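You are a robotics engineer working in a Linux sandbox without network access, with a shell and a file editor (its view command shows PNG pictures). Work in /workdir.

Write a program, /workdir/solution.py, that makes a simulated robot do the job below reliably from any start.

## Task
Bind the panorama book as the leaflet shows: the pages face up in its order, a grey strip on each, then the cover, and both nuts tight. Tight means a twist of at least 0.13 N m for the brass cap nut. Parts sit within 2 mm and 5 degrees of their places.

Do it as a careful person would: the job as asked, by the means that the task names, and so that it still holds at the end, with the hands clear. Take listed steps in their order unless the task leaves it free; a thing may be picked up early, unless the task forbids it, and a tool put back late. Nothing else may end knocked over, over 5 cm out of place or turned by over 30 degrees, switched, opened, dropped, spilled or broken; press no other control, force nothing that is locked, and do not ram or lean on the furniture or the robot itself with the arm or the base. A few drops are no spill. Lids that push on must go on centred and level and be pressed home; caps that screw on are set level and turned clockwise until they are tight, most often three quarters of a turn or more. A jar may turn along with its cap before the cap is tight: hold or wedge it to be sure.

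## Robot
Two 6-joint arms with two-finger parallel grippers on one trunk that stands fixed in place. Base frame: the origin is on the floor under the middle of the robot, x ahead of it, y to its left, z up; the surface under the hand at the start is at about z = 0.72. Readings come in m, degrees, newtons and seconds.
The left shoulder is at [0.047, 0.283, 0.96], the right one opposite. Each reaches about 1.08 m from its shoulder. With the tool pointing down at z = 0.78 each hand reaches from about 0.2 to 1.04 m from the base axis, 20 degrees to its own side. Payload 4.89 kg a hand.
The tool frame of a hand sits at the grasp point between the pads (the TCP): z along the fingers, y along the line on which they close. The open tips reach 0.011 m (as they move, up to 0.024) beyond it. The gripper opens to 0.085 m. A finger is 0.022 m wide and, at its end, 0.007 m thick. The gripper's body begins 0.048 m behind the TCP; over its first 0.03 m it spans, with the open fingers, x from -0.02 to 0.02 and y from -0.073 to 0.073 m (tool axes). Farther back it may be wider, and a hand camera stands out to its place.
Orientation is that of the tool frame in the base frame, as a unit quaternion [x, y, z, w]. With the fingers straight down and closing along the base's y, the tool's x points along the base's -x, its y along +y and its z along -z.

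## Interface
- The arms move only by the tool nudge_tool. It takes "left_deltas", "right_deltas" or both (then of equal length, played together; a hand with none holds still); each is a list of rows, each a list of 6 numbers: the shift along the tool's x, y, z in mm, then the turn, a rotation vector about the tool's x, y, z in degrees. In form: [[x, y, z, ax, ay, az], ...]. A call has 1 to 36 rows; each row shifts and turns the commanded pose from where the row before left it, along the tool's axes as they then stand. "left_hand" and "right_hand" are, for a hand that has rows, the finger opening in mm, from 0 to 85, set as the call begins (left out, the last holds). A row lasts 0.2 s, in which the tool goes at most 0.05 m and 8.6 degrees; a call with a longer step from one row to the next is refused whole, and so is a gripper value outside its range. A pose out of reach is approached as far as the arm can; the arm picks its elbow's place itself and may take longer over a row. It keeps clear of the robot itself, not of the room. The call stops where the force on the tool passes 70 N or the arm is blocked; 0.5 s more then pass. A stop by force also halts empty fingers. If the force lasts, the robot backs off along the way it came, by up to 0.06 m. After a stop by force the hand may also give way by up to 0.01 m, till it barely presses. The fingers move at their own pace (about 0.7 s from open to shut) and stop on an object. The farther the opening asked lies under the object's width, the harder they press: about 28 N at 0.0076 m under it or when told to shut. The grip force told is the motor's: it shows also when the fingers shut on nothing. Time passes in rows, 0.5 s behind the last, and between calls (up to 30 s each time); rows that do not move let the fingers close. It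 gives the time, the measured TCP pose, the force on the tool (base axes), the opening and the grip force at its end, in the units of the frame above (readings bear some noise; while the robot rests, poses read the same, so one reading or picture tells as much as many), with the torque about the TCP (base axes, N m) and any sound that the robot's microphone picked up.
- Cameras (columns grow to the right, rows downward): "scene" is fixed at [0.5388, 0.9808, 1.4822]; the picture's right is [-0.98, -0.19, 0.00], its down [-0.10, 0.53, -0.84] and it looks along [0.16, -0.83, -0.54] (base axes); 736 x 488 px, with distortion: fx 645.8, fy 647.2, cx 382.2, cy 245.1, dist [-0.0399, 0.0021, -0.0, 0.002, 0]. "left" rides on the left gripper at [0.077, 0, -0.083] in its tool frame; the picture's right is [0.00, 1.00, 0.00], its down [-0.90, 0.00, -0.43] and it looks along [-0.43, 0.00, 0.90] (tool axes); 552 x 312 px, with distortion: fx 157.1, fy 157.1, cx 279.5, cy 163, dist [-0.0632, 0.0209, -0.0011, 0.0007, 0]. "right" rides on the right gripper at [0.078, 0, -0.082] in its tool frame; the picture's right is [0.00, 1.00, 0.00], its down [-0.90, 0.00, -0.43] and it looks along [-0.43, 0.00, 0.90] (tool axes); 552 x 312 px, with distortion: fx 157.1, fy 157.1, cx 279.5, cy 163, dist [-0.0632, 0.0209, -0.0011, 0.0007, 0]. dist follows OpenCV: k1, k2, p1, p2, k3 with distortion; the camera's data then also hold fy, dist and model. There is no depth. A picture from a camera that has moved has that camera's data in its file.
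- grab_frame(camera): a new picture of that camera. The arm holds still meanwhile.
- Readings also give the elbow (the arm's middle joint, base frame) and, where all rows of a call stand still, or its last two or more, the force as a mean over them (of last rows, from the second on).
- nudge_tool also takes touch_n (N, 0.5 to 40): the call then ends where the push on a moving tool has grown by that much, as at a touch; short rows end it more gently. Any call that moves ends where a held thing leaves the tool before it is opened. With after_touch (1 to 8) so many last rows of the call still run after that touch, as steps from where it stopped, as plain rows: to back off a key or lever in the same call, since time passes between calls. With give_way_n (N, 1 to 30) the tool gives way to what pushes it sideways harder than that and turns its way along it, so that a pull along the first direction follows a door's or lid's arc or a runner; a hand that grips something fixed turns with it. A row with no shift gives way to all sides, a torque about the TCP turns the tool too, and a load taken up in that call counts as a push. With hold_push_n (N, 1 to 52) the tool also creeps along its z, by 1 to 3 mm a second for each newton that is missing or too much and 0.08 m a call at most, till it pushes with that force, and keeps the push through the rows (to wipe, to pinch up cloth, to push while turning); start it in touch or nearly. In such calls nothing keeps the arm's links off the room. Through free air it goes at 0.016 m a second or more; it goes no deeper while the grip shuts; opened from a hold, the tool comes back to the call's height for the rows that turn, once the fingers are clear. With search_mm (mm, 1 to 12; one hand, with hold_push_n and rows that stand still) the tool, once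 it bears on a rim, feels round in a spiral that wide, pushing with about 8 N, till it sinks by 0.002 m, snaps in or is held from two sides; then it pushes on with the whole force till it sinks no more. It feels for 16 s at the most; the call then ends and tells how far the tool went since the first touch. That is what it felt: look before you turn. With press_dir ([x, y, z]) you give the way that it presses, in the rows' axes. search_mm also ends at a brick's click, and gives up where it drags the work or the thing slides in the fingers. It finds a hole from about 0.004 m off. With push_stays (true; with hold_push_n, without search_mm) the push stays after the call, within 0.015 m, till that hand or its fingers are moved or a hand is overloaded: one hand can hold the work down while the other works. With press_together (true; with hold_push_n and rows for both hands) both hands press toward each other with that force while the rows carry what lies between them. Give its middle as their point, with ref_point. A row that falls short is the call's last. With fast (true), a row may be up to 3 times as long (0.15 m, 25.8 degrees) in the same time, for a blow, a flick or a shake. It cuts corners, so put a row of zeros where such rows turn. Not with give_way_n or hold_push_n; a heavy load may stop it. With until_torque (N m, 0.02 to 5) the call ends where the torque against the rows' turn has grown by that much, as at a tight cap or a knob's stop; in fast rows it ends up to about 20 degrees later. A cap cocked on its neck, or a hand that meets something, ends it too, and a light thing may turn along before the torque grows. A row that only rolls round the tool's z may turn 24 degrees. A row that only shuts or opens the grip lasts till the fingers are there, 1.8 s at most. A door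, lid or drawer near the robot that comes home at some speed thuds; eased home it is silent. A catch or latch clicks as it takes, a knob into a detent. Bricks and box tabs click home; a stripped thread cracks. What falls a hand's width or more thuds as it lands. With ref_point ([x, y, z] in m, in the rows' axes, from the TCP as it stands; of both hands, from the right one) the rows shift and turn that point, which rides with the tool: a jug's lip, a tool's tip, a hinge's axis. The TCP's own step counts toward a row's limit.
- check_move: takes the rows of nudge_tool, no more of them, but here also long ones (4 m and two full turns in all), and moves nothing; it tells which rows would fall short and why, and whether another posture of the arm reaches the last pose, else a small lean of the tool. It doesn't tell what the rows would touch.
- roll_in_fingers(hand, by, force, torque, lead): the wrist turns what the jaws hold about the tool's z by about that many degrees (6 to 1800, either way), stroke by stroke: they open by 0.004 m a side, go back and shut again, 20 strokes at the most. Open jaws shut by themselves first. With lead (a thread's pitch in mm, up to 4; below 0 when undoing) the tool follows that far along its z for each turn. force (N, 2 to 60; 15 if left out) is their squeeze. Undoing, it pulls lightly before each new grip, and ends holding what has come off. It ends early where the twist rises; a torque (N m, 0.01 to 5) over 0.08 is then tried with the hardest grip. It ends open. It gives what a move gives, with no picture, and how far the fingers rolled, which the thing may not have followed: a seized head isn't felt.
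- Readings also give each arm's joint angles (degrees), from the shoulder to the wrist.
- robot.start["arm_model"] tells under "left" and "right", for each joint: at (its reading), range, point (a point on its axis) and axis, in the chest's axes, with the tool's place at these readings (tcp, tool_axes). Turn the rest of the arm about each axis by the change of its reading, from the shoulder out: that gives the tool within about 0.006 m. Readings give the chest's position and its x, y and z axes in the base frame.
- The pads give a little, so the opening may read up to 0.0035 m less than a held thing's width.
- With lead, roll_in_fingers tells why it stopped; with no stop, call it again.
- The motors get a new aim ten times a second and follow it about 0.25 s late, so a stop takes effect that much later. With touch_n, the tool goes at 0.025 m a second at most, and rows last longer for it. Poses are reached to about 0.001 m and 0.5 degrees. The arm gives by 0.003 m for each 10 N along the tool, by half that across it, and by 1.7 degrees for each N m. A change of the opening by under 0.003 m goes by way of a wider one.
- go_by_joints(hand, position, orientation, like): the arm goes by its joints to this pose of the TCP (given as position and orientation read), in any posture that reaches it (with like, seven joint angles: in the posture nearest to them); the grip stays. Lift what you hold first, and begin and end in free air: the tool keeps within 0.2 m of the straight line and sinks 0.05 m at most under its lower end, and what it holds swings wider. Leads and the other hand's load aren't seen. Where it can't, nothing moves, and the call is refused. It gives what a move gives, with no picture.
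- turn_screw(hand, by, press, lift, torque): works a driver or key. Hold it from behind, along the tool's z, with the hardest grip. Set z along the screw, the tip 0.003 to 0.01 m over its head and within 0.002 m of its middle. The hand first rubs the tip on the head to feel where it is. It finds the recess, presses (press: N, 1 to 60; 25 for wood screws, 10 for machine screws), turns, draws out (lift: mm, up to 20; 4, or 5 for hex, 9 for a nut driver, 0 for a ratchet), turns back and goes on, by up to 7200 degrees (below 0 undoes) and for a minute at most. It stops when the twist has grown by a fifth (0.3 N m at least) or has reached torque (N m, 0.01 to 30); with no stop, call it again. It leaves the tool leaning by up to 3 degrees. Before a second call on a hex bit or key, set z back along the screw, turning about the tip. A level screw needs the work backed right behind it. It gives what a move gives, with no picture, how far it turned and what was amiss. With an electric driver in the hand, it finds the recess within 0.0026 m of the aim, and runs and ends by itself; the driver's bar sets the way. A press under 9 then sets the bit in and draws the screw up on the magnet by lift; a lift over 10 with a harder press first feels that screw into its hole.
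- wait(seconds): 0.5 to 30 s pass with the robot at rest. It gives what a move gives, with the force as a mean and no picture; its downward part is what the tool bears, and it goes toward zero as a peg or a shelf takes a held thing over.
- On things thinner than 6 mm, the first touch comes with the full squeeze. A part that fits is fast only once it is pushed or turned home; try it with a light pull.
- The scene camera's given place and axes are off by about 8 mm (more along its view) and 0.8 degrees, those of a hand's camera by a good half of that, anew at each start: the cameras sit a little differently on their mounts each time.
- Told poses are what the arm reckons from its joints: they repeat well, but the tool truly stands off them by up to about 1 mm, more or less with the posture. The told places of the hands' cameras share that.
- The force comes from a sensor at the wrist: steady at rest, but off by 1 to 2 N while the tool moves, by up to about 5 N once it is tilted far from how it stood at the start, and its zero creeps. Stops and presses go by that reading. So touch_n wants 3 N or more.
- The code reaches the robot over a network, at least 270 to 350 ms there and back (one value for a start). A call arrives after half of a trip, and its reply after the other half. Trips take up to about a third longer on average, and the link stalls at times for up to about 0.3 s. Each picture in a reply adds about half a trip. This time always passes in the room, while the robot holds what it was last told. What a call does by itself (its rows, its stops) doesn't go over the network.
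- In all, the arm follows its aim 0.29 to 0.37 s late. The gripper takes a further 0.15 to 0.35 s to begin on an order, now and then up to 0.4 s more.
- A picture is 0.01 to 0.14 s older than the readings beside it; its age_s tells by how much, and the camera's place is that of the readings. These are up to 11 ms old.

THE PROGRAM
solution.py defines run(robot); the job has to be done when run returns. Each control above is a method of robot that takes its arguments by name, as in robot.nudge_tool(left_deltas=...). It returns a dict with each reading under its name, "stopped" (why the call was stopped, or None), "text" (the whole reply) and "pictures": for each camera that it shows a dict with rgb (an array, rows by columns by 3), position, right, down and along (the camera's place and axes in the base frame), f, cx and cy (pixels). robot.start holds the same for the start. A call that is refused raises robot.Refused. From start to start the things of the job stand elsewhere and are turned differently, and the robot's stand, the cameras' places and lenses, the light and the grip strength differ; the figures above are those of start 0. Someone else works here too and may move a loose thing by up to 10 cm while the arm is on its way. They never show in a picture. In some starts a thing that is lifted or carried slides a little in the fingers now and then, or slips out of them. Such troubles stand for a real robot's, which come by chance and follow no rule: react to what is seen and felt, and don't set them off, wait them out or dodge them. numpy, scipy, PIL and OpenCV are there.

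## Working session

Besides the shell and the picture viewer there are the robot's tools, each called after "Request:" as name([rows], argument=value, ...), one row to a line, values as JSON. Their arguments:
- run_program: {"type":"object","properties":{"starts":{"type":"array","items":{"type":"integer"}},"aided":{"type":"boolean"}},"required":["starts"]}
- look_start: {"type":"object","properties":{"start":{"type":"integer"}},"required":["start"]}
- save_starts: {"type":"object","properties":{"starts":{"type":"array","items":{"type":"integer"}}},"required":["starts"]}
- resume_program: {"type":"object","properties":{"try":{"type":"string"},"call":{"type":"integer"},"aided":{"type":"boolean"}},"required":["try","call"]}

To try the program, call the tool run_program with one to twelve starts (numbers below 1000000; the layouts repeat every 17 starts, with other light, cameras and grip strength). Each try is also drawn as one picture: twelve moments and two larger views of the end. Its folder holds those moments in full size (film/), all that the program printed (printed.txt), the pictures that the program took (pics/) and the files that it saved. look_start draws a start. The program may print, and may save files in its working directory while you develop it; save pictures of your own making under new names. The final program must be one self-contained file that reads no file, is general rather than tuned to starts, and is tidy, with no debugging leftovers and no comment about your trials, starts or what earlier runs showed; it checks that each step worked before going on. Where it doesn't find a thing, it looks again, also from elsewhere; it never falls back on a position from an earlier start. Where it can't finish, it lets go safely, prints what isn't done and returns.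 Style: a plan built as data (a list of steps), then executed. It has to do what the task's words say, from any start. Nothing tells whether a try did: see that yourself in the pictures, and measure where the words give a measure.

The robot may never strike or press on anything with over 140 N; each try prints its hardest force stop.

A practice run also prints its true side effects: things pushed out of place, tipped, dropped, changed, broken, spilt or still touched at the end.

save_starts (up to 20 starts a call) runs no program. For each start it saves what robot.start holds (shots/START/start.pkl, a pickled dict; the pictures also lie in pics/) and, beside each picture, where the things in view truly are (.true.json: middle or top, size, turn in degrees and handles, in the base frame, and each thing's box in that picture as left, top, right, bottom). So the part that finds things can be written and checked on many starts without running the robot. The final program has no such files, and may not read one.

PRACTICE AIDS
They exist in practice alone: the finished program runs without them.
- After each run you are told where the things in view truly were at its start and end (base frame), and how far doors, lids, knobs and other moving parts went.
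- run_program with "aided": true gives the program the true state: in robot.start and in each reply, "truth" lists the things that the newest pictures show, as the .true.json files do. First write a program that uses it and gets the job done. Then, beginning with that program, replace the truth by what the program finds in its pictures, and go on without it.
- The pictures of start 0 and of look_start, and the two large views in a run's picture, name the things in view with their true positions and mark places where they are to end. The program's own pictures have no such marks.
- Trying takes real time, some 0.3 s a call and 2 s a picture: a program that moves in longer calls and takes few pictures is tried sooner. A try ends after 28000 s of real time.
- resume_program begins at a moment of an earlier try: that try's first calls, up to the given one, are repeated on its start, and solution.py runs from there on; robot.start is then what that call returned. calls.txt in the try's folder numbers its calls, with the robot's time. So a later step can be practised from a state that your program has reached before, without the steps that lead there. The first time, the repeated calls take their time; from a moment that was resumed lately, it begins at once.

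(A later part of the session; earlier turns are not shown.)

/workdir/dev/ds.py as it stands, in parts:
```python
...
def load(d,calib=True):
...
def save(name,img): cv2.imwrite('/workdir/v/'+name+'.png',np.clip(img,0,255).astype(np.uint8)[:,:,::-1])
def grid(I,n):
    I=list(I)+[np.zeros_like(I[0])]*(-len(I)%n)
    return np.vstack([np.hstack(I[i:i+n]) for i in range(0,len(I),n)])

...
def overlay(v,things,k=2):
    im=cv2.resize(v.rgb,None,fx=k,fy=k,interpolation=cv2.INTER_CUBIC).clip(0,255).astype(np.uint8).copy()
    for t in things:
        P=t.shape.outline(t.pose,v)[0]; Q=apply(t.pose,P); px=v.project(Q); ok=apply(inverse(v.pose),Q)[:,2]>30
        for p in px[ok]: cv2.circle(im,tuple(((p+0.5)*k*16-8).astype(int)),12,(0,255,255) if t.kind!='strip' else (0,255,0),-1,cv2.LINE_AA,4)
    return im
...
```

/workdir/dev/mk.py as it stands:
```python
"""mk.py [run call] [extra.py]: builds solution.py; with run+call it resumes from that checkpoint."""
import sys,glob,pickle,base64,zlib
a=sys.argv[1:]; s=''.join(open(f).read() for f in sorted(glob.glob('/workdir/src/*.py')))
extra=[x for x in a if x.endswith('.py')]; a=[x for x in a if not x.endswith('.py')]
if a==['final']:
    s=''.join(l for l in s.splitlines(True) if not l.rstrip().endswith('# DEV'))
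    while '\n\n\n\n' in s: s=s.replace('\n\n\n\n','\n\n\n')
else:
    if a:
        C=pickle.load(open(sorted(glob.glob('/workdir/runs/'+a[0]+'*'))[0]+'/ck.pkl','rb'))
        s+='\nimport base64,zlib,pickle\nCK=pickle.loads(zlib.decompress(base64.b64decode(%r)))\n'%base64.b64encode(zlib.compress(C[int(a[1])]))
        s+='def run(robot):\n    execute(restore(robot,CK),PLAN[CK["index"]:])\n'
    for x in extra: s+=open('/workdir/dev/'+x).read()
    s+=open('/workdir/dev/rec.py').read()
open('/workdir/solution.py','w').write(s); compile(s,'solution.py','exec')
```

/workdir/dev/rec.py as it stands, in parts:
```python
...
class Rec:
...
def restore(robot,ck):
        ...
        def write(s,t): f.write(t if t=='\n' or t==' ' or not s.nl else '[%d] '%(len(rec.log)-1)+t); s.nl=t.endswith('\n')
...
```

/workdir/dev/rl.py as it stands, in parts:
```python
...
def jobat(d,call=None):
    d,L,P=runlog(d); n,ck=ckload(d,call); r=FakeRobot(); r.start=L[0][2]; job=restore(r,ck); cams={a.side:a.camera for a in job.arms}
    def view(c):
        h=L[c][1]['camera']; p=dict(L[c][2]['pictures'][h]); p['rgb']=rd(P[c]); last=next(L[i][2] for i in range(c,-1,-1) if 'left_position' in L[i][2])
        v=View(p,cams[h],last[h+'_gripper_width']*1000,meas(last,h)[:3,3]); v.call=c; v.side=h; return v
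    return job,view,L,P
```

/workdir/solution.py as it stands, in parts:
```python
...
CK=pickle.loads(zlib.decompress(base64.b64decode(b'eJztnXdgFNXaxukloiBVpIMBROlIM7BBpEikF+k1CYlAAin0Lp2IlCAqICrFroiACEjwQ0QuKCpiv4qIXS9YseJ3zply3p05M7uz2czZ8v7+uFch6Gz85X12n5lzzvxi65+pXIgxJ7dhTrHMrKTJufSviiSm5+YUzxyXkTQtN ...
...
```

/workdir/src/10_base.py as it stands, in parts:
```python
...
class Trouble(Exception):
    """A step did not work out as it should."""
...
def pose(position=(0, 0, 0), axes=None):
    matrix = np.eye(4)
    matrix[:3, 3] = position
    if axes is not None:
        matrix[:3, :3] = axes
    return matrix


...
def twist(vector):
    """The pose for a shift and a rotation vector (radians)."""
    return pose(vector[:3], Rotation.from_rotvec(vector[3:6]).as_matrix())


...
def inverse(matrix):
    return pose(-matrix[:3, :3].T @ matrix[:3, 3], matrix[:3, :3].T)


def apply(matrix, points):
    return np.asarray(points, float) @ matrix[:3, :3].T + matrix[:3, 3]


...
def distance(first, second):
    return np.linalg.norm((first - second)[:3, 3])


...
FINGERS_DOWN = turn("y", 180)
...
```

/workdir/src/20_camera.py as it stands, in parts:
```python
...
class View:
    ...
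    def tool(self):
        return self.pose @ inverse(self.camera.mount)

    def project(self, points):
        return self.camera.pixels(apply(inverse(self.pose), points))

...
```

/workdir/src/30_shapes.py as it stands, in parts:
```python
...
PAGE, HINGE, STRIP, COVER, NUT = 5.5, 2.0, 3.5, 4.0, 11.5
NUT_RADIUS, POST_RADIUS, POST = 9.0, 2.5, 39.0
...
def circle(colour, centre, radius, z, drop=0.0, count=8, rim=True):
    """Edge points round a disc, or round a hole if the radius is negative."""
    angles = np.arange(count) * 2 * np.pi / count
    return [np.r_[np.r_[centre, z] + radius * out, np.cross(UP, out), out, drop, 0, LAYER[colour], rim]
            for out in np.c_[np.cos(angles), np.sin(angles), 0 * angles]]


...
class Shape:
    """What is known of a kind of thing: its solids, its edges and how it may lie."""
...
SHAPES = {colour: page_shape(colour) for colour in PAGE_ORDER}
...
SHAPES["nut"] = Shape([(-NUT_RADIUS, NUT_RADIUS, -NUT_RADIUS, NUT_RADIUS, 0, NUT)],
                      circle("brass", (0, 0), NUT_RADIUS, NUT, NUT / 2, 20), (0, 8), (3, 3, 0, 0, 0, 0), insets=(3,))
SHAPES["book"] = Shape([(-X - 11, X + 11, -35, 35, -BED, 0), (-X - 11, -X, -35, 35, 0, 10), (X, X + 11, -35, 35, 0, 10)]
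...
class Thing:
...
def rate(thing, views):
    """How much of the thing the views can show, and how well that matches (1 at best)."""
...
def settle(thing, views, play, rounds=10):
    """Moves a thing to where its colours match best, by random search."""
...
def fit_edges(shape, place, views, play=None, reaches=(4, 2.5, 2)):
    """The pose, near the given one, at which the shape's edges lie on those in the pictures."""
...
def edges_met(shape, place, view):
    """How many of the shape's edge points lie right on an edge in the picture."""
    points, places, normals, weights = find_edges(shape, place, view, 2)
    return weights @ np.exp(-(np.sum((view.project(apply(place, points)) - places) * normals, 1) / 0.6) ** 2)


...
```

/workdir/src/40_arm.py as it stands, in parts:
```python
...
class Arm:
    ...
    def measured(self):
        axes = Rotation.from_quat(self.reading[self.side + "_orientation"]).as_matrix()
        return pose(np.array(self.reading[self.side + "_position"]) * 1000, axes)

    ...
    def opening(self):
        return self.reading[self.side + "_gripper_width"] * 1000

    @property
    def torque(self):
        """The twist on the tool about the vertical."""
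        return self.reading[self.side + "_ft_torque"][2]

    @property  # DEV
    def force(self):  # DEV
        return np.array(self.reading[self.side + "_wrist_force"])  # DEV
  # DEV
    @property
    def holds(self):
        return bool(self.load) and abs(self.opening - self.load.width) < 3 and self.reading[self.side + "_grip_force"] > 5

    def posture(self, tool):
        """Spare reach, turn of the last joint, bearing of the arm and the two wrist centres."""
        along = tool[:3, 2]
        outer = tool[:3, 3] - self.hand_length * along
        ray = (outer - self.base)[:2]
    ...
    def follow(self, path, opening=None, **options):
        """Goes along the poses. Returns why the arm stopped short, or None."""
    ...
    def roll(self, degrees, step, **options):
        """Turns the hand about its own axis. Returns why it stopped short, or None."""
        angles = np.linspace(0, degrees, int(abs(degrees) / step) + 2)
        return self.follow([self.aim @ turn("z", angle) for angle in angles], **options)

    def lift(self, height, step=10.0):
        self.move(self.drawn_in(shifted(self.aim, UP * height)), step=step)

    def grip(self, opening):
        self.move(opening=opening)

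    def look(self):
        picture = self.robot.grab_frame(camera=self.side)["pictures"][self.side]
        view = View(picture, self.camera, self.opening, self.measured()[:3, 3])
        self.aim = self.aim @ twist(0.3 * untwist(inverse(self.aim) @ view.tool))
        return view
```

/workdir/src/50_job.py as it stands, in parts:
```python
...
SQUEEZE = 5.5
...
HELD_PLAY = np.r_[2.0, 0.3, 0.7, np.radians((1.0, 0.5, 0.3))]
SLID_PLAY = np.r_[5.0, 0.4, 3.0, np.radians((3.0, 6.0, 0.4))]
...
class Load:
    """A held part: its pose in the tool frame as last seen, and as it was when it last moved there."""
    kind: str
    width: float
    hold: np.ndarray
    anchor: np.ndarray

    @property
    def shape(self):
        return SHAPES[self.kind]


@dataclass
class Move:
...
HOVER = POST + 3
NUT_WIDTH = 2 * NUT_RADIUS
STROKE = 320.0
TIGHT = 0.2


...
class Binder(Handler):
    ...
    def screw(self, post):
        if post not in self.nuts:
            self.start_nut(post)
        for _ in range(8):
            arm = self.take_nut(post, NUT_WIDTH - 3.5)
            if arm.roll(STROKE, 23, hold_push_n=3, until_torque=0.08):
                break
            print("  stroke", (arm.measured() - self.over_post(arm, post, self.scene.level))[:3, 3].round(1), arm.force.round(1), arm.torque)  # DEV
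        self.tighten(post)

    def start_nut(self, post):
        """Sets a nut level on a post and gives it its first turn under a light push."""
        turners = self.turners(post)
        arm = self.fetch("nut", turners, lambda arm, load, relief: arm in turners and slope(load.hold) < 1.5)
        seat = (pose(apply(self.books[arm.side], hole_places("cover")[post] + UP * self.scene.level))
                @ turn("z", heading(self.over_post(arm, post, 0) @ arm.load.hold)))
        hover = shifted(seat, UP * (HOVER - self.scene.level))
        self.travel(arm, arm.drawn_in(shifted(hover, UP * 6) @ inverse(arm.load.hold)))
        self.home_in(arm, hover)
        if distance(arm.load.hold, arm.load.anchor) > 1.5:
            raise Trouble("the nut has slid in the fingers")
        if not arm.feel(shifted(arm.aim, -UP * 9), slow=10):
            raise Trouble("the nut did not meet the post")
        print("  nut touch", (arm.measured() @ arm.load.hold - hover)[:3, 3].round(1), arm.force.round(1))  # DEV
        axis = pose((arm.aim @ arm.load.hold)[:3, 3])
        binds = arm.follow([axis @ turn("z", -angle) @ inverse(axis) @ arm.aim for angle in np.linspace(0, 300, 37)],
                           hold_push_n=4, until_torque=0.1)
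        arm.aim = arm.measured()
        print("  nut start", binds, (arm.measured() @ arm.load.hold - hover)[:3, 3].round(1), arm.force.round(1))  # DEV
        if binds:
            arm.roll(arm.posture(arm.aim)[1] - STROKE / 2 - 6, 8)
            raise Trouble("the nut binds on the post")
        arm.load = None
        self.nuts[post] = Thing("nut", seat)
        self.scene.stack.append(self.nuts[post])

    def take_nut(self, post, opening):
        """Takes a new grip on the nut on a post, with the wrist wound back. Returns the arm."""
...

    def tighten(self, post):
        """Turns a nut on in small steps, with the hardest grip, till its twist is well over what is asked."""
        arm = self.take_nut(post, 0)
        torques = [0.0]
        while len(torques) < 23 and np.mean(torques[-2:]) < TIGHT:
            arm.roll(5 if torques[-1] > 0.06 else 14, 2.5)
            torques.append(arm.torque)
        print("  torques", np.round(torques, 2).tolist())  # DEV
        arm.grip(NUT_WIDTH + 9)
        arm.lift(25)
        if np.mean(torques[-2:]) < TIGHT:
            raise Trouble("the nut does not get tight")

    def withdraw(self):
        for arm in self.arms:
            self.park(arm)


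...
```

Request:
resume_program(try="013_start2", call=378, aided=true)

```text
start 2: the program ran to its end; ended at 1148 s after 168 calls; force stops 0; side effects: none; picture: runs/017_start2/film.png
truly, at the start (base frame, m): red album page middle [0.877, 0.312, 0.74], turned 2.0 degrees; spacer strip middle [0.694, 0.055, 0.739], turned -3.0 degrees; yellow album page middle [0.677, -0.109, 0.742], turned -23.0 degrees; spacer strip middle [0.691, 0.008, 0.739], turned -3.0 degrees; green album page middle [0.661, 0.27, 0.74], turned -96.0 degrees; spacer strip middle [0.907, 0.163, 0.722], turned 94.0 degrees; blue album page middle [0.884, -0.307, 0.74], turned 76.0 degrees; spacer strip middle [0.685, -0.084, 0.739], turned -8.0 degrees; purple album page middle [0.748, 0.261, 0.74], turned -96.0 degrees; spacer strip middle [0.917, -0.016, 0.722], turned 76.0 degrees; front album cover middle [0.697, -0.283, 0.735], turned 176.0 degrees; brass cap nut middle [0.861, 0.132, 0.726], turned -73.0 degrees; brass cap nut middle [0.935, 0.108, 0.726], turned 54.0 degrees; cover rest middle [0.771, -0.287, 0.728], turned -108.0 degrees; page rest middle [0.748, 0.261, 0.728], turned -96.0 degrees; strip rest middle [0.688, -0.039, 0.728], turned -3.0 degrees
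truly, at the end (base frame, m): red album page middle [0.84, 0.0, 0.744], turned -90.0 degrees; spacer strip middle [0.86, 0.0, 0.745], turned -90.0 degrees; yellow album page middle [0.84, -0.001, 0.749], turned -90.0 degrees; spacer strip middle [0.86, -0.001, 0.761], turned -91.0 degrees; green album page middle [0.84, 0.0, 0.755], turned -91.0 degrees; spacer strip middle [0.86, 0.0, 0.75], turned 90.0 degrees; blue album page middle [0.84, 0.0, 0.76], turned -91.0 degrees; spacer strip middle [0.86, 0.0, 0.756], turned 89.0 degrees; purple album page middle [0.84, 0.0, 0.766], turned -91.0 degrees; spacer strip middle [0.86, 0.0, 0.766], turned 89.0 degrees; front album cover middle [0.84, 0.0, 0.77], turned -91.0 degrees; brass cap nut middle [0.86, 0.044, 0.778], turned 150.0 degrees; brass cap nut middle [0.86, -0.046, 0.778], turned -159.0 degrees; yellow felt pen middle [0.8, 0.626, 0.795], turned -90.0 degrees; red felt pen middle [0.85, 0.626, 0.795], turned -90.0 degrees; blue felt pen middle [0.85, 0.674, 0.795], turned -90.0 degrees

[159]     home [[0.7, 0.2, 4.8]]
[161]     home [[0.4, -0.1, -0.3]]
[165]   torques [0.0, 0.24, 0.2]
[167] == step withdraw
[168] The book is bound.
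 real 556 cpu 8
```

```bash
cd /workdir; d=$(ls -d runs/017* | head -1); cut -c1-200 $d/out.txt | grep -v -e held -e moves; cat /tmp/t17.txt
```

```text
[0] == step screw 0
[5] inspect l nut [861. 131. 726.] -> [([861.2, 131.5, 725.8], 0, 0.99)]
[5] pick nut left (861.2 131.5 720.0 | 0.0 0.0 0.0) 0.99 cost 0.0 w 18/28 False (-0.0 0.0 27.2 | 0.0 -0.0 0.0)
[7]   last look (-1.0 0.3 0.0 | 0.0 0.0 0.0) 1.00 0.98
[9]   feel False (-0.7 -0.0 -0.3 | -0.1 -0.1 0.0) growth 0.6
[11]   grip 17.6 18.7 (-0.7 -0.0 -0.2 | -0.1 -0.1 0.0) [-0.1  0.5  0.2]
[15]     home [[-0.2, 0.6, 6.5]]
[17]     home [[-0.2, -0.0, 0.1]]
[18]   nut touch [ 0.8  0.  -4.8] [0.1 0.6 0.9]
[19]   nut start None [ 0.9  0.1 -5.8] [0.3 0.1 3.5]
[24]   stroke [0.6 0.1 3.9] [0.3 0.4 2.9] 0.02
[29]   stroke [0.3 0.3 3.9] [-0.3  0.5  2.6] 0.01
[34]   stroke [0.3 0.1 4. ] [0.4 0.2 2.8] 0.01
[39]   stroke [ 0.2 -0.   3.6] [0.6 0.8 2.7] 0.02
[44]   stroke [0.4 0.1 3.7] [-0.1  0.6  2.8] 0.02
[65]   torques [0.0, 0.12, 0.13, 0.14, 0.18, 0.21, 0.16, 0.21, 0.18, 0.14, 0.05, 0.23, 0.21]
[67] == step screw 1
[71] inspect l nut [934. 108. 726.] -> [([934.0, 108.1, 725.8], 0, 0.98)]
[71] pick nut left (934.0 108.1 720.0 | 0.0 0.0 0.0) 0.98 cost 0.2 w 18/28 False (2.8 0.0 27.0 | -0.0 8.0 0.0)
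[73]   last look (0.8 -0.5 0.0 | 0.0 0.0 0.0) 1.00 0.97
[75]   feel False (0.2 -0.5 0.5 | -0.1 0.1 -0.0) growth 0.6
[77]   grip 17.9 18.3 (0.2 -0.5 0.5 | -0.1 0.1 -0.0) [-0.3  1.2  0.8]
[79] put down nut (710.7 -0.5 728.0 | -0.0 -0.0 -93.6) roll -0 raised 0.0
[89] inspect r nut [711.   0. 734.] -> [([711.4, 0.2, 733.8], 0, 0.98)]
[89] pick nut right (711.4 0.2 728.0 | -0.0 -0.0 -93.6) 0.98 cost 0.0 w 18/28 False (-0.0 -0.0 27.2 | 0.0 -0.0 0.0)
[91]   last look (-1.2 0.1 0.0 | 0.0 0.0 0.0) 1.00 0.97
[93]   feel False (-0.9 -0.1 0.1 | -0.1 0.1 -0.0) growth 0.6
[95]   grip 17.9 18.2 (-0.8 -0.0 0.2 | 0.4 -0.3 -0.0) [ 0.4 -0.9 -0.1]
[100]     home [[-5.7, -0.9, 5.3]]
[102]     home [[5.2, -0.3, 0.4]]
[104]     home [[0.4, -0.5, -0.0]]
[106]     home [[0.2, 0.7, -0.1]]
[108]     home [[0.2, 0.3, -0.3]]
[109]   nut touch [-0.3 -1.2 -5.1] [0.8 0.6 0.8]
[110]   nut start None [-0.5 -0.9 -6. ] [0.9 0.1 3.4]
[115]   stroke [-0.5 -0.3  3.7] [ 0.6 -0.1  3.4] 0.03
[120]   stroke [ 0.8 -0.2  3.9] [2.9 1.8 2.1] 0.02
[125]   stroke [-0.1 -0.1  3.7] [0.1 0.  2.3] 0.01
[130]   stroke [-0.  -0.1  4. ] [-0.2 -0.1  2. ] 0.02
[135]   stroke [0.5 0.1 4.4] [-1.6 -1.1  2.6] 0.0
[154]   torques [0.0, 0.17, 0.2, 0.19, 0.18, 0.19, 0.16, 0.09, 0.17, 0.22, 0.22]
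[156] == step tighten 0
[159]     home [[0.7, 0.2, 4.8]]
[161]     home [[0.4, -0.1, -0.3]]
[165]   torques [0.0, 0.24, 0.2]
[167] == step withdraw
[168] The book is bound.
0 16s 14 redR1 strR0 yelR0 strR0 greL1w56 strL0 bluR1w56 strR0 purL3w56 strL1w16 covR0 Tr22l16 nutR0 Tr60 nutR0 PUT[700. -29. 728.] nutR0
1 15s 16 strR1 PUT[ 825. -263.  736.] redL2w55 strR0 yelR0 strL0 greL0 strL0 bluR4w55 strL0 purL0 strL1 covR0 Tl39 nutR0 PUT[717. -40. 728.] nutL0 Tr41 nutR0 PUT[890. -90. 720.] nutR0
2 28s 14 redL0 strL0 yelR0 strR0 greL0 strL0 bluR0 strL0 purL0 strR0 covR0 Tl39 nutL0 Tr39 nutL0 PUT[711.  -1. 728.] nutR0
3 13s 14 redL0 strL0 yelR0 strR1 greL0 strL0 bluR1w38 strR3w16 purL0 strL5 covR0 Tl39 nutL0 Tr39 nutL0 PUT[719.  41. 728.] nutR0
4 15s 14 redL1w38 strR0 yelR0w56 strR0 greL0 strR0 bluL0 strR1 purL0 strL1 covR0 Tr22l16 nutL0 Tr60 nutR0 PUT[ 920. -165.  720.] nutR0
5 34s 12 redL0 PUT[740. 165. 720.] redR1w38 strR0 yelR0 strR0 greR0 strR4w4 PUT[ 748. -154.  736.] strR0 bluR0 DRAG[ 643. -221.  722.][-20.   0.   0.] strR0 purR0 SURVEY TROUBLE found no strip part that can be taken SURVEY TROUBLE found no strip part that can be taken SURVEY TROUBLE found no strip part that can be taken SURVEY TROUBLE found no strip part that can be taken SURVEY TROUBLE found no strip part that can be taken SURVEY TROUBLE found no strip part that can be taken SURVEY TROUBLE found no strip part that can be taken SURVEY TROUBLE found no strip part that can be taken Stopped: found no strip part that can be taken. Not done: thread strip; thread cover; screw 0; screw 1; tighten 0; withdraw
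6 24s 17 redL2w38 strR0 yelR0 strL0 greL1w56 strL0 bluR0w56 DRAG[ 601. -100.  722.][-20.  -0.   0.] strR0 purL0 strR6w4 PUT[705. -58. 736.] strR0 covR0 Tr22l17 nutR0 PUT[875.  60. 720.] nutL0 Tr60 nutL0 PUT[724. -12. 728.] nutR0
7 24s 14 redL1w38 strL0 yelR1w56 strL0 greL0 strL0 bluR0 strR0 purL0 strR0 covR6w56 Tl39 nutL0 Tr40 nutL0 PUT[709.  58. 728.] nutR0
8 25s 15 redL1w56 strR0 yelR0 strL0 greL5 strR0 bluR0 strL4 purR1w56 strR0 covR0 Tr22l17 nutR2 PUT[ 905. -135.  720.] nutR0 Tr60 nutL2 PUT[726.  -7. 728.] nutR0
9 62s 15 redL1w38 strR0 yelR0 strR0 greL0 strR0w16 bluR0 strR0 purL0 strL0 covR0 Tr22l17 nutR0 PUT[ 905. -120.  720.] nutR0 Tr60 nutL1 PUT[718. -10. 728.] nutR0
10 27s 15 DRAG[905.  95. 723.][-34.   7.   0.] redL1w38 strR0 yelR1w38 strL0 greL0 strR1 bluR0 strR0 purL0w56 strR0 covR0 Tr22l16 nutR0 Tr60 nutR0 PUT[ 905. -120.  720.] nutR0
11 35s 15 redL1w56 strL0 yelR0 strR0 greR1w56 strL0 bluR1w38 DRAG[ 677. -193.  722.][ -2. -20.   0.] strR0 purL0 DRAG[893.  60. 722.][-68.  17.   0.] strL0 covR0 Tr21l17 nutR0 Tr59 nutR1
12 21s 15 redL3w38 PUT[836. 165. 736.] redL0 strR0 yelR4w55 strL0 greL0 strR0 bluR0 strR0 purL0 strR2 covR0 Tr23l17 nutR0 Tr60 nutL1 PUT[717. -27. 728.] nutR0
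13 29s 15 redR0 strR0 yelR1w56 strR0 greL0 strR0 bluR1w38 strR0 purL0 strL1 covR2w56 Tr22l16 nutR0 PUT[ 905. -120.  720.] nutR0 Tr60 nutL1 PUT[736. 166. 728.] nutR0
14 18s 13 redL1w56 strL0 yelR0 strL0 greL0 strR0 bluR0 strL0 purL1w38 strR0 covR0 Tl84r40 nutR0 Tr85l40 nutL0
15 19s 13 redR0 strR0 yelR0 strR0 greL6w38 strL0 bluR1 strL2 purL0 strL4 covR0 Tr22l17 nutL0 Tr60 nutR0
16 26s 15 redL0 strL0 yelR0 strR0 greL0 strR0 bluR1w38 strR0 purL0 strR3 covR0 Tl39 nutR0 PUT[717. -41. 728.] nutL0 Tr41 nutR2 PUT[890. -90. 720.] nutR0
```

```bash
cd /workdir; cat > dev/e4.py <<'EOF'

def run(robot):
    job=restore(robot,CK)
    for a in job.arms: a.aim=a.measured()
    def yaw(arm):
        arm.look(); return [t for t in robot.log[-1][2].get('truth',[]) if 'nut' in t['name'] and t['centre'][2]>0.76][0]
    def tighten(post):
        arm=job.take_nut(post,0); h=arm.side; print(yaw(arm))
        def show(tag):
            r=arm.reading; print(tag,'roll %.1f'%arm.posture(arm.measured())[1],'w%.1f g%.0f'%(arm.opening,r[h+'_grip_force']),r[h+'_ft_torque'][2],(r['stopped'] or '')[:18],r.get('sound'),yaw(arm)['yaw'])
        show('start')
        for T,w in ((0.16,12),(0.2,12),(0.24,12),(0.2,0),(0.24,0),(0.28,0),(0.32,0),(0.36,0),(0.4,0)):
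            arm=job.take_nut(post,w); arm.roll(70,2.5,until_torque=T); show('until %.2f w%d'%(T,w))
        arm.grip(27); arm.lift(25)
    job.tighten=tighten
    job.screw(0)
EOF
python3 dev/mk.py 013_start2 378 e4.py; cd dev; python3 rl.py show 017 100 102 104; grep -A1 -e '^\[10[02]\]' ../runs/017*/out.txt | head; python3 - <<'EOF'
import pickle,glob
L=pickle.load(open(glob.glob('/workdir/runs/017*')[0]+'/rec.pkl','rb'))
print(set(k for l in L for k in l[2]))
EOF
```

```text
[100]     held (1.4 -0.2 0.0 | 0.0 0.0 0.0) (6.7 0.4 0.0 | 0.0 0.0 0.0) met 4 4 0.94
[100]     home [[-5.7, -0.9, 5.3]]
[102]     held (1.5 -0.1 -0.0 | 0.0 0.0 0.0) (1.5 -0.1 0.0 | 0.0 0.0 0.0) met 5 5 0.95
[102]     home [[5.2, -0.3, 0.4]]
[104]     held (1.5 -0.4 -0.0 | 0.0 0.0 0.0) (1.5 0.0 -0.0 | 0.0 0.0 0.0) met 4 3 0.94
{'chest position', 'chest axes', 'left_grip_force', 'right_joint angles', 'right_grip_force', 'right_wrist_force', 'stopped in row 10 (right hand)', 'pictures', 'right_gripper_width', "right joints allow a turn about the tool's z of", 'text', 'stopped in row 9 (right hand)', 't', 'left_orientation', 'left_mean force', 'stopped in row 8 (left hand)', 'right_ft_torque', 'left_wrist_force', 'taken', 'right_mean force', 'arm_model', 'right_orientation', 'left_ft_torque', 'left_gripper_width', 'left_elbow', 'stopped', 'right_elbow', "left joints allow a turn about the tool's z of", 'stopped in row 9 (left hand)', 'right_position', 'left_position', 'truth', 'left_joint angles'}
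```

Request:
resume_program(try="013_start2", call=378, aided=true)

```text
start 2: the program ran to its end; ended at 1029 s after 113 calls; force stops 0; side effects: none; picture: runs/018_start2/film.png
truly, at the start (base frame, m): red album page middle [0.877, 0.312, 0.74], turned 2.0 degrees; spacer strip middle [0.694, 0.055, 0.739], turned -3.0 degrees; yellow album page middle [0.677, -0.109, 0.742], turned -23.0 degrees; spacer strip middle [0.691, 0.008, 0.739], turned -3.0 degrees; green album page middle [0.661, 0.27, 0.74], turned -96.0 degrees; spacer strip middle [0.907, 0.163, 0.722], turned 94.0 degrees; blue album page middle [0.884, -0.307, 0.74], turned 76.0 degrees; spacer strip middle [0.685, -0.084, 0.739], turned -8.0 degrees; purple album page middle [0.748, 0.261, 0.74], turned -96.0 degrees; spacer strip middle [0.917, -0.016, 0.722], turned 76.0 degrees; front album cover middle [0.697, -0.283, 0.735], turned 176.0 degrees; brass cap nut middle [0.861, 0.132, 0.726], turned -73.0 degrees; brass cap nut middle [0.935, 0.108, 0.726], turned 54.0 degrees; cover rest middle [0.771, -0.287, 0.728], turned -108.0 degrees; page rest middle [0.748, 0.261, 0.728], turned -96.0 degrees; strip rest middle [0.688, -0.039, 0.728], turned -3.0 degrees
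truly, at the end (base frame, m): red album page middle [0.839, 0.0, 0.744], turned -90.0 degrees; yellow album page middle [0.839, -0.001, 0.749], turned -90.0 degrees; green album page middle [0.839, 0.0, 0.755], turned -90.0 degrees; blue album page middle [0.839, 0.0, 0.76], turned -90.0 degrees; purple album page middle [0.839, 0.0, 0.766], turned -90.0 degrees; front album cover middle [0.839, 0.0, 0.77], turned -91.0 degrees; brass cap nut middle [0.86, 0.044, 0.778], turned 144.0 degrees; brass cap nut middle [0.935, 0.108, 0.726], turned 54.0 degrees; back album cover middle [0.84, -0.001, 0.757], turned -90.0 degrees; strip rest middle [0.688, -0.039, 0.728], turned -3.0 degrees; page rest middle [0.748, 0.261, 0.728], turned -96.0 degrees; album leaflet middle [1.12, -0.035, 0.853], turned -92.0 degrees; cover rest middle [0.771, -0.287, 0.728], turned -108.0 degrees
oll 90.4 w17.6 g38 0.17  None 149.0
[105] until 0.36 w0 roll 90.3 w17.6 g38 0.14  None 146.0
[111] until 0.40 w0 roll 90.3 w17.9 g38 0.12  None 144.0
 real 464 cpu 4
```

```bash
cd /workdir; d=$(ls -d runs/018* | head -1); cut -c1-300 $d/out.txt | grep -v -e held -e moves | tail -14
```

```text
[36]   stroke [0.4 0.2 4.1] [0.2 0.6 2.9] 0.01
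[41]   stroke [-0.3  0.1  3.8] [0.1 1.1 2.9] 0.02
[46]   stroke [0.5 0.2 4.5] [0.1 0.4 2.9] 0.01
[56] {'name': 'brass cap nut', 'centre': [0.86, 0.044, 0.778], 'size': [0.018, 0.018, 0.012], 'yaw': -179.0, 'tilt': 0, 'foot_top_z': [0.772, 0.784]}
[57] start roll 159.8 w17.6 g38 -0.01  None -179.0
[63] until 0.16 w12 roll 136.7 w17.6 g21 -0.08 stopped in row 12  None 171.0
[69] until 0.20 w12 roll 90.2 w17.9 g22 0.11  None 166.0
[75] until 0.24 w12 roll 90.3 w17.9 g22 0.13  None 163.0
[81] until 0.20 w0 roll 156.9 w17.9 g37 -0.1 stopped in row 3 ( None 159.0
[87] until 0.24 w0 roll 156.6 w17.6 g38 -0.09 stopped in row 3 ( None 158.0
[93] until 0.28 w0 roll 90.4 w17.6 g38 0.21  None 152.0
[99] until 0.32 w0 roll 90.4 w17.6 g38 0.17  None 149.0
[105] until 0.36 w0 roll 90.3 w17.6 g38 0.14  None 146.0
[111] until 0.40 w0 roll 90.3 w17.9 g38 0.12  None 144.0
```

View /workdir/v/a.png

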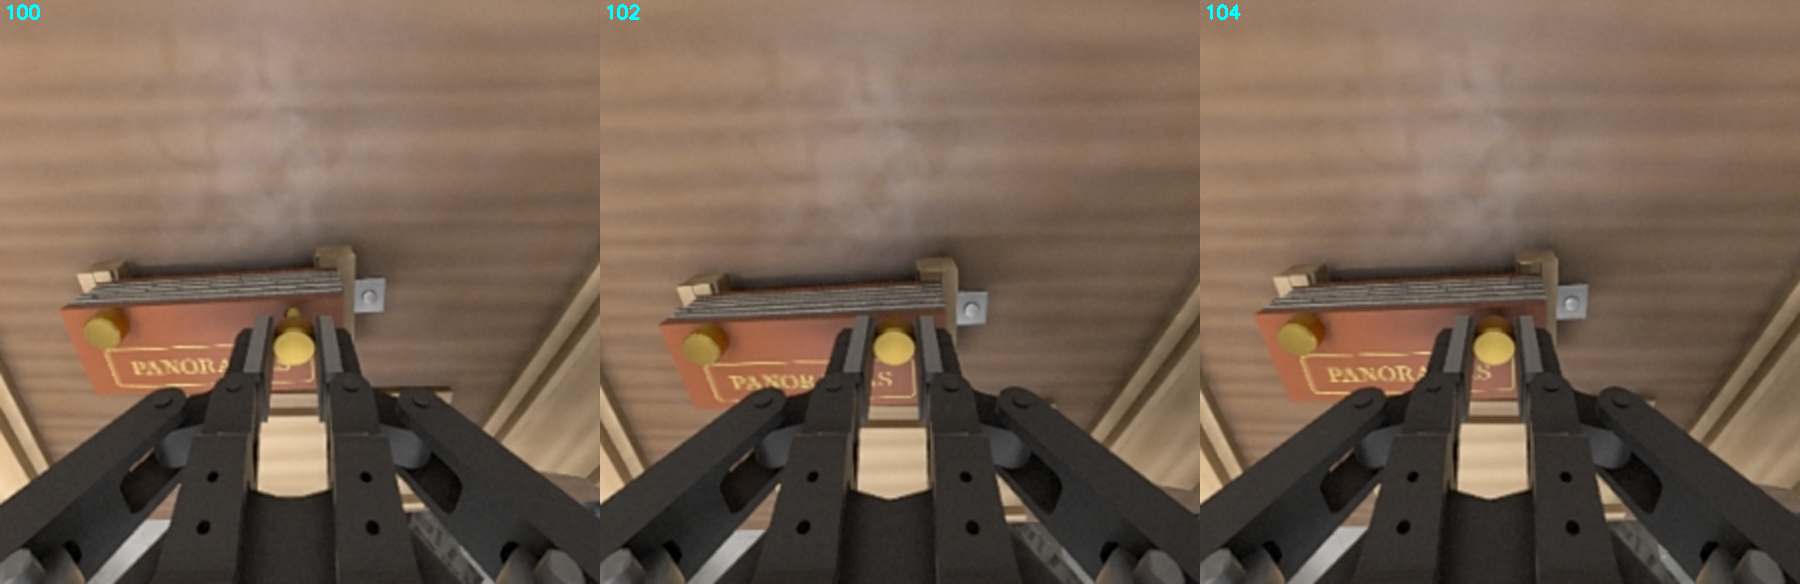

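```bash
cd /workdir/dev; cat > t22.py <<'EOF'
from rl import *
import rl
def nutshape(drop,rim,z=NUT):
    return Shape([(-9,9,-9,9,0,NUT)],circle("brass",(0,0),9,z,drop,20,rim),(0,8),(3,3,0,0,0,0),insets=(3,)) if rim else None
I=[]
job,view,L,P=jobat('017',100)
def tile(v,p):
    c=v.project(apply(p,(0,0,8))).round().astype(int); im=overlay(v,[Thing('nut',p)],8); return im[(c[1]-22)*8:(c[1]+22)*8,(c[0]-22)*8:(c[0]+22)*8]
for calls,guess in (((3,5,7),(861.2,131.6,720)),((69,71,73),(934.5,108,720)),((87,89,91),(711.4,0.2,728))):
    calls=[max(i for i in P if i<=c) for c in calls]; vs=[view(c) for c in calls]
    p=fit_edges(SHAPES['nut'],pose(guess),vs); print(calls,p[:3,3],[(fit_edges(SHAPES['nut'],p,[v])-p)[:2,3] for v in vs])
    I+=[tile(v,p) for v in vs]
for c in (13,17,100,104):
    v=view(max(i for i in P if i<=c)); I.append(tile(v,v.tool@pose((0,0,27.2))@FINGERS_DOWN))
save('a',grid(I,5))
EOF
python3 t22.py
```

```text
[3, 5, 7] [861.26 131.62 720.  ] [array([-0.15,  0.35]), array([-0.03, -0.46]), array([-1.01,  0.24])]
[69, 71, 73] [934.13 108.05 720.  ] [array([-0.46,  0.11]), array([ 0.55, -0.35]), array([ 0.67, -0.39])]
[87, 89, 91] [711.49   0.42 728.  ] [array([-0.4, -0.1]), array([ 0.43, -0.16]), array([0.21, 0.96])]
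```

View /workdir/v/a.png

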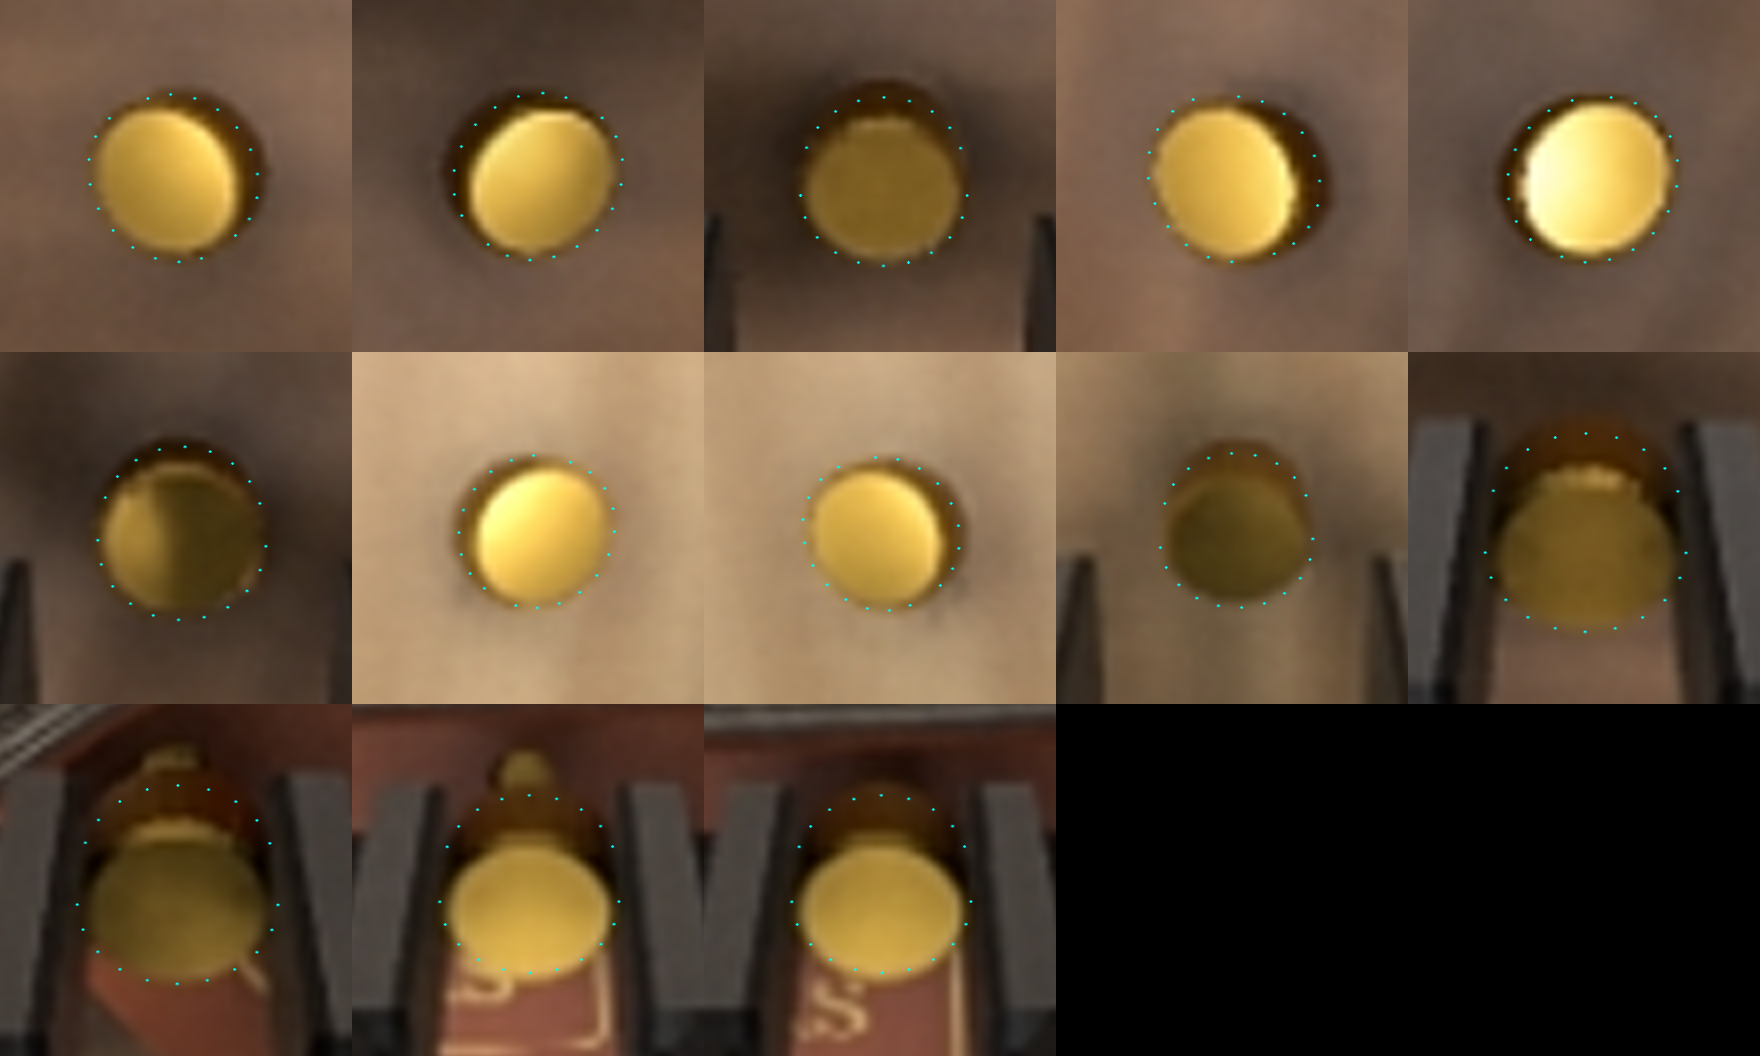

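```bash
cd /workdir; python3 - <<'EOF'
p='src/30_shapes.py'; s=open(p).read()
s=s.replace('circle("brass", (0, 0), NUT_RADIUS, NUT, NUT / 2, 20)','circle("brass", (0, 0), NUT_RADIUS - 0.7, NUT, count=24)')
open(p,'w').write(s)
p='src/50_job.py'; s=open(p).read()
a=s.index('    def tighten(self'); b=s.index('    def withdraw(')
s=s[:a]+'''    def tighten(self, post):
        """Turns a nut home with the hardest grip, then checks with a new grip that it bears enough twist."""
        for torque in (HOME_TORQUE, PROOF_TORQUE):
            arm = self.take_nut(post, 0)
            stop = arm.roll(60, 2.5, until_torque=torque)
            print("  tighten", torque, "%.0f" % arm.posture(arm.measured())[1], arm.reading[arm.side + "_grip_force"], arm.torque, stop)  # DEV
        arm.grip(NUT_WIDTH + 9)
        arm.lift(25)
        if "torque" not in (stop or ""):
            raise Trouble("the nut does not get tight")

'''+s[b:]
s=s.replace("TIGHT = 0.2\n","SEATED_TORQUE, HOME_TORQUE, PROOF_TORQUE = 0.08, 0.25, 0.18\n").replace("NUT_WIDTH - 3.5)","NUT_WIDTH - SQUEEZE)").replace("hold_push_n=3, until_torque=0.08","hold_push_n=3, until_torque=SEATED_TORQUE")
open(p,'w').write(s)
p='src/40_arm.py'; s=open(p).read()
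s=s.replace('''    @property
    def torque(self):
        """The twist on the tool about the vertical."""
        return self.reading[self.side + "_ft_torque"][2]

''','''    @property  # DEV
    def torque(self):  # DEV
        return self.reading[self.side + "_ft_torque"][2]  # DEV
  # DEV
''')
open(p,'w').write(s)
EOF
cd dev; cat >> t22.py <<'EOF'
for c in (13,15,17,97,100,102,104,106,108):
    v=view(max(i for i in P if i<=c)); st=v.tool@pose((0,0,27.2))@FINGERS_DOWN; play=SHAPES['nut'].play>0
    a=fit_edges(SHAPES['nut'],st,[v],HELD_PLAY*play,(2.5,2)); b=settle(Thing('nut',st),[v],SLID_PLAY*play).pose; b=fit_edges(SHAPES['nut'],b,[v],SLID_PLAY*play)
    print(c,(inverse(st)@a)[:2,3],(inverse(st)@b)[:2,3],'%.1f %.1f'%(edges_met(SHAPES['nut'],a,v),edges_met(SHAPES['nut'],b,v)),'%.2f'%rate(Thing('nut',a),[v])[1])
EOF
python3 t22.py
```

```text
[3, 5, 7] [860.22 131.59 720.  ] [array([1.54, 0.22]), array([1.01, 0.19]), array([-0.45,  0.46])]
[69, 71, 73] [934.37 107.89 720.  ] [array([0.18, 0.32]), array([-0.48, -0.14]), array([0.76, 0.74])]
[87, 89, 91] [711.65   0.47 728.  ] [array([ 0.26, -0.08]), array([-0.46, -0.01]), array([0.01, 0.01])]
13 [ 0.09 -0.03] [ 0.04 -0.15] 6.6 6.8 0.91
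15 [ 0.27 -0.01] [ 0.31 -0.29] 7.0 6.3 0.95
17 [0.09 0.03] [ 0.22 -0.  ] 6.7 7.0 0.95
97 [ 1.29 -0.07] [1.29 0.04] 7.2 7.1 0.78
100 [ 1.61 -0.05] [ 1.5  -0.36] 9.5 8.4 0.92
102 [ 1.58 -0.04] [ 1.57 -0.22] 11.8 12.4 0.97
104 [ 1.63 -0.09] [ 1.6  -0.05] 10.7 11.1 0.94
106 [ 1.53 -0.09] [ 1.53 -0.15] 11.9 11.9 0.91
108 [ 1.56 -0.08] [ 1.58 -0.21] 11.5 11.2 0.93
```

```bash
cd /workdir; python3 - <<'EOF'
p='src/50_job.py'; s=open(p).read()
s=s.replace("if distance(arm.load.hold, arm.load.anchor) > 1.5:","if distance(arm.load.hold, arm.load.anchor) > 2.2:")
s=s.replace('''        axis = pose((arm.aim @ arm.load.hold)[:3, 3])
''','''        if (arm.measured() @ arm.load.hold - hover)[2, 3] > POST - HOVER - 1:
            arm.follow([arm.aim] * 3, hold_push_n=4, search_mm=4)
            arm.aim = arm.measured()
            print("  nut search", (arm.measured() @ arm.load.hold - hover)[:3, 3].round(1), arm.force.round(1), arm.reading["text"][:200])  # DEV
        axis = pose((arm.aim @ arm.load.hold)[:3, 3])
''')
open(p,'w').write(s)
EOF
python3 dev/mk.py; free -m
```

```text
               total        used        free      shared  buff/cache   available
Mem:            3984         313        3597          13         298        3671
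Swap:              0           0           0
```

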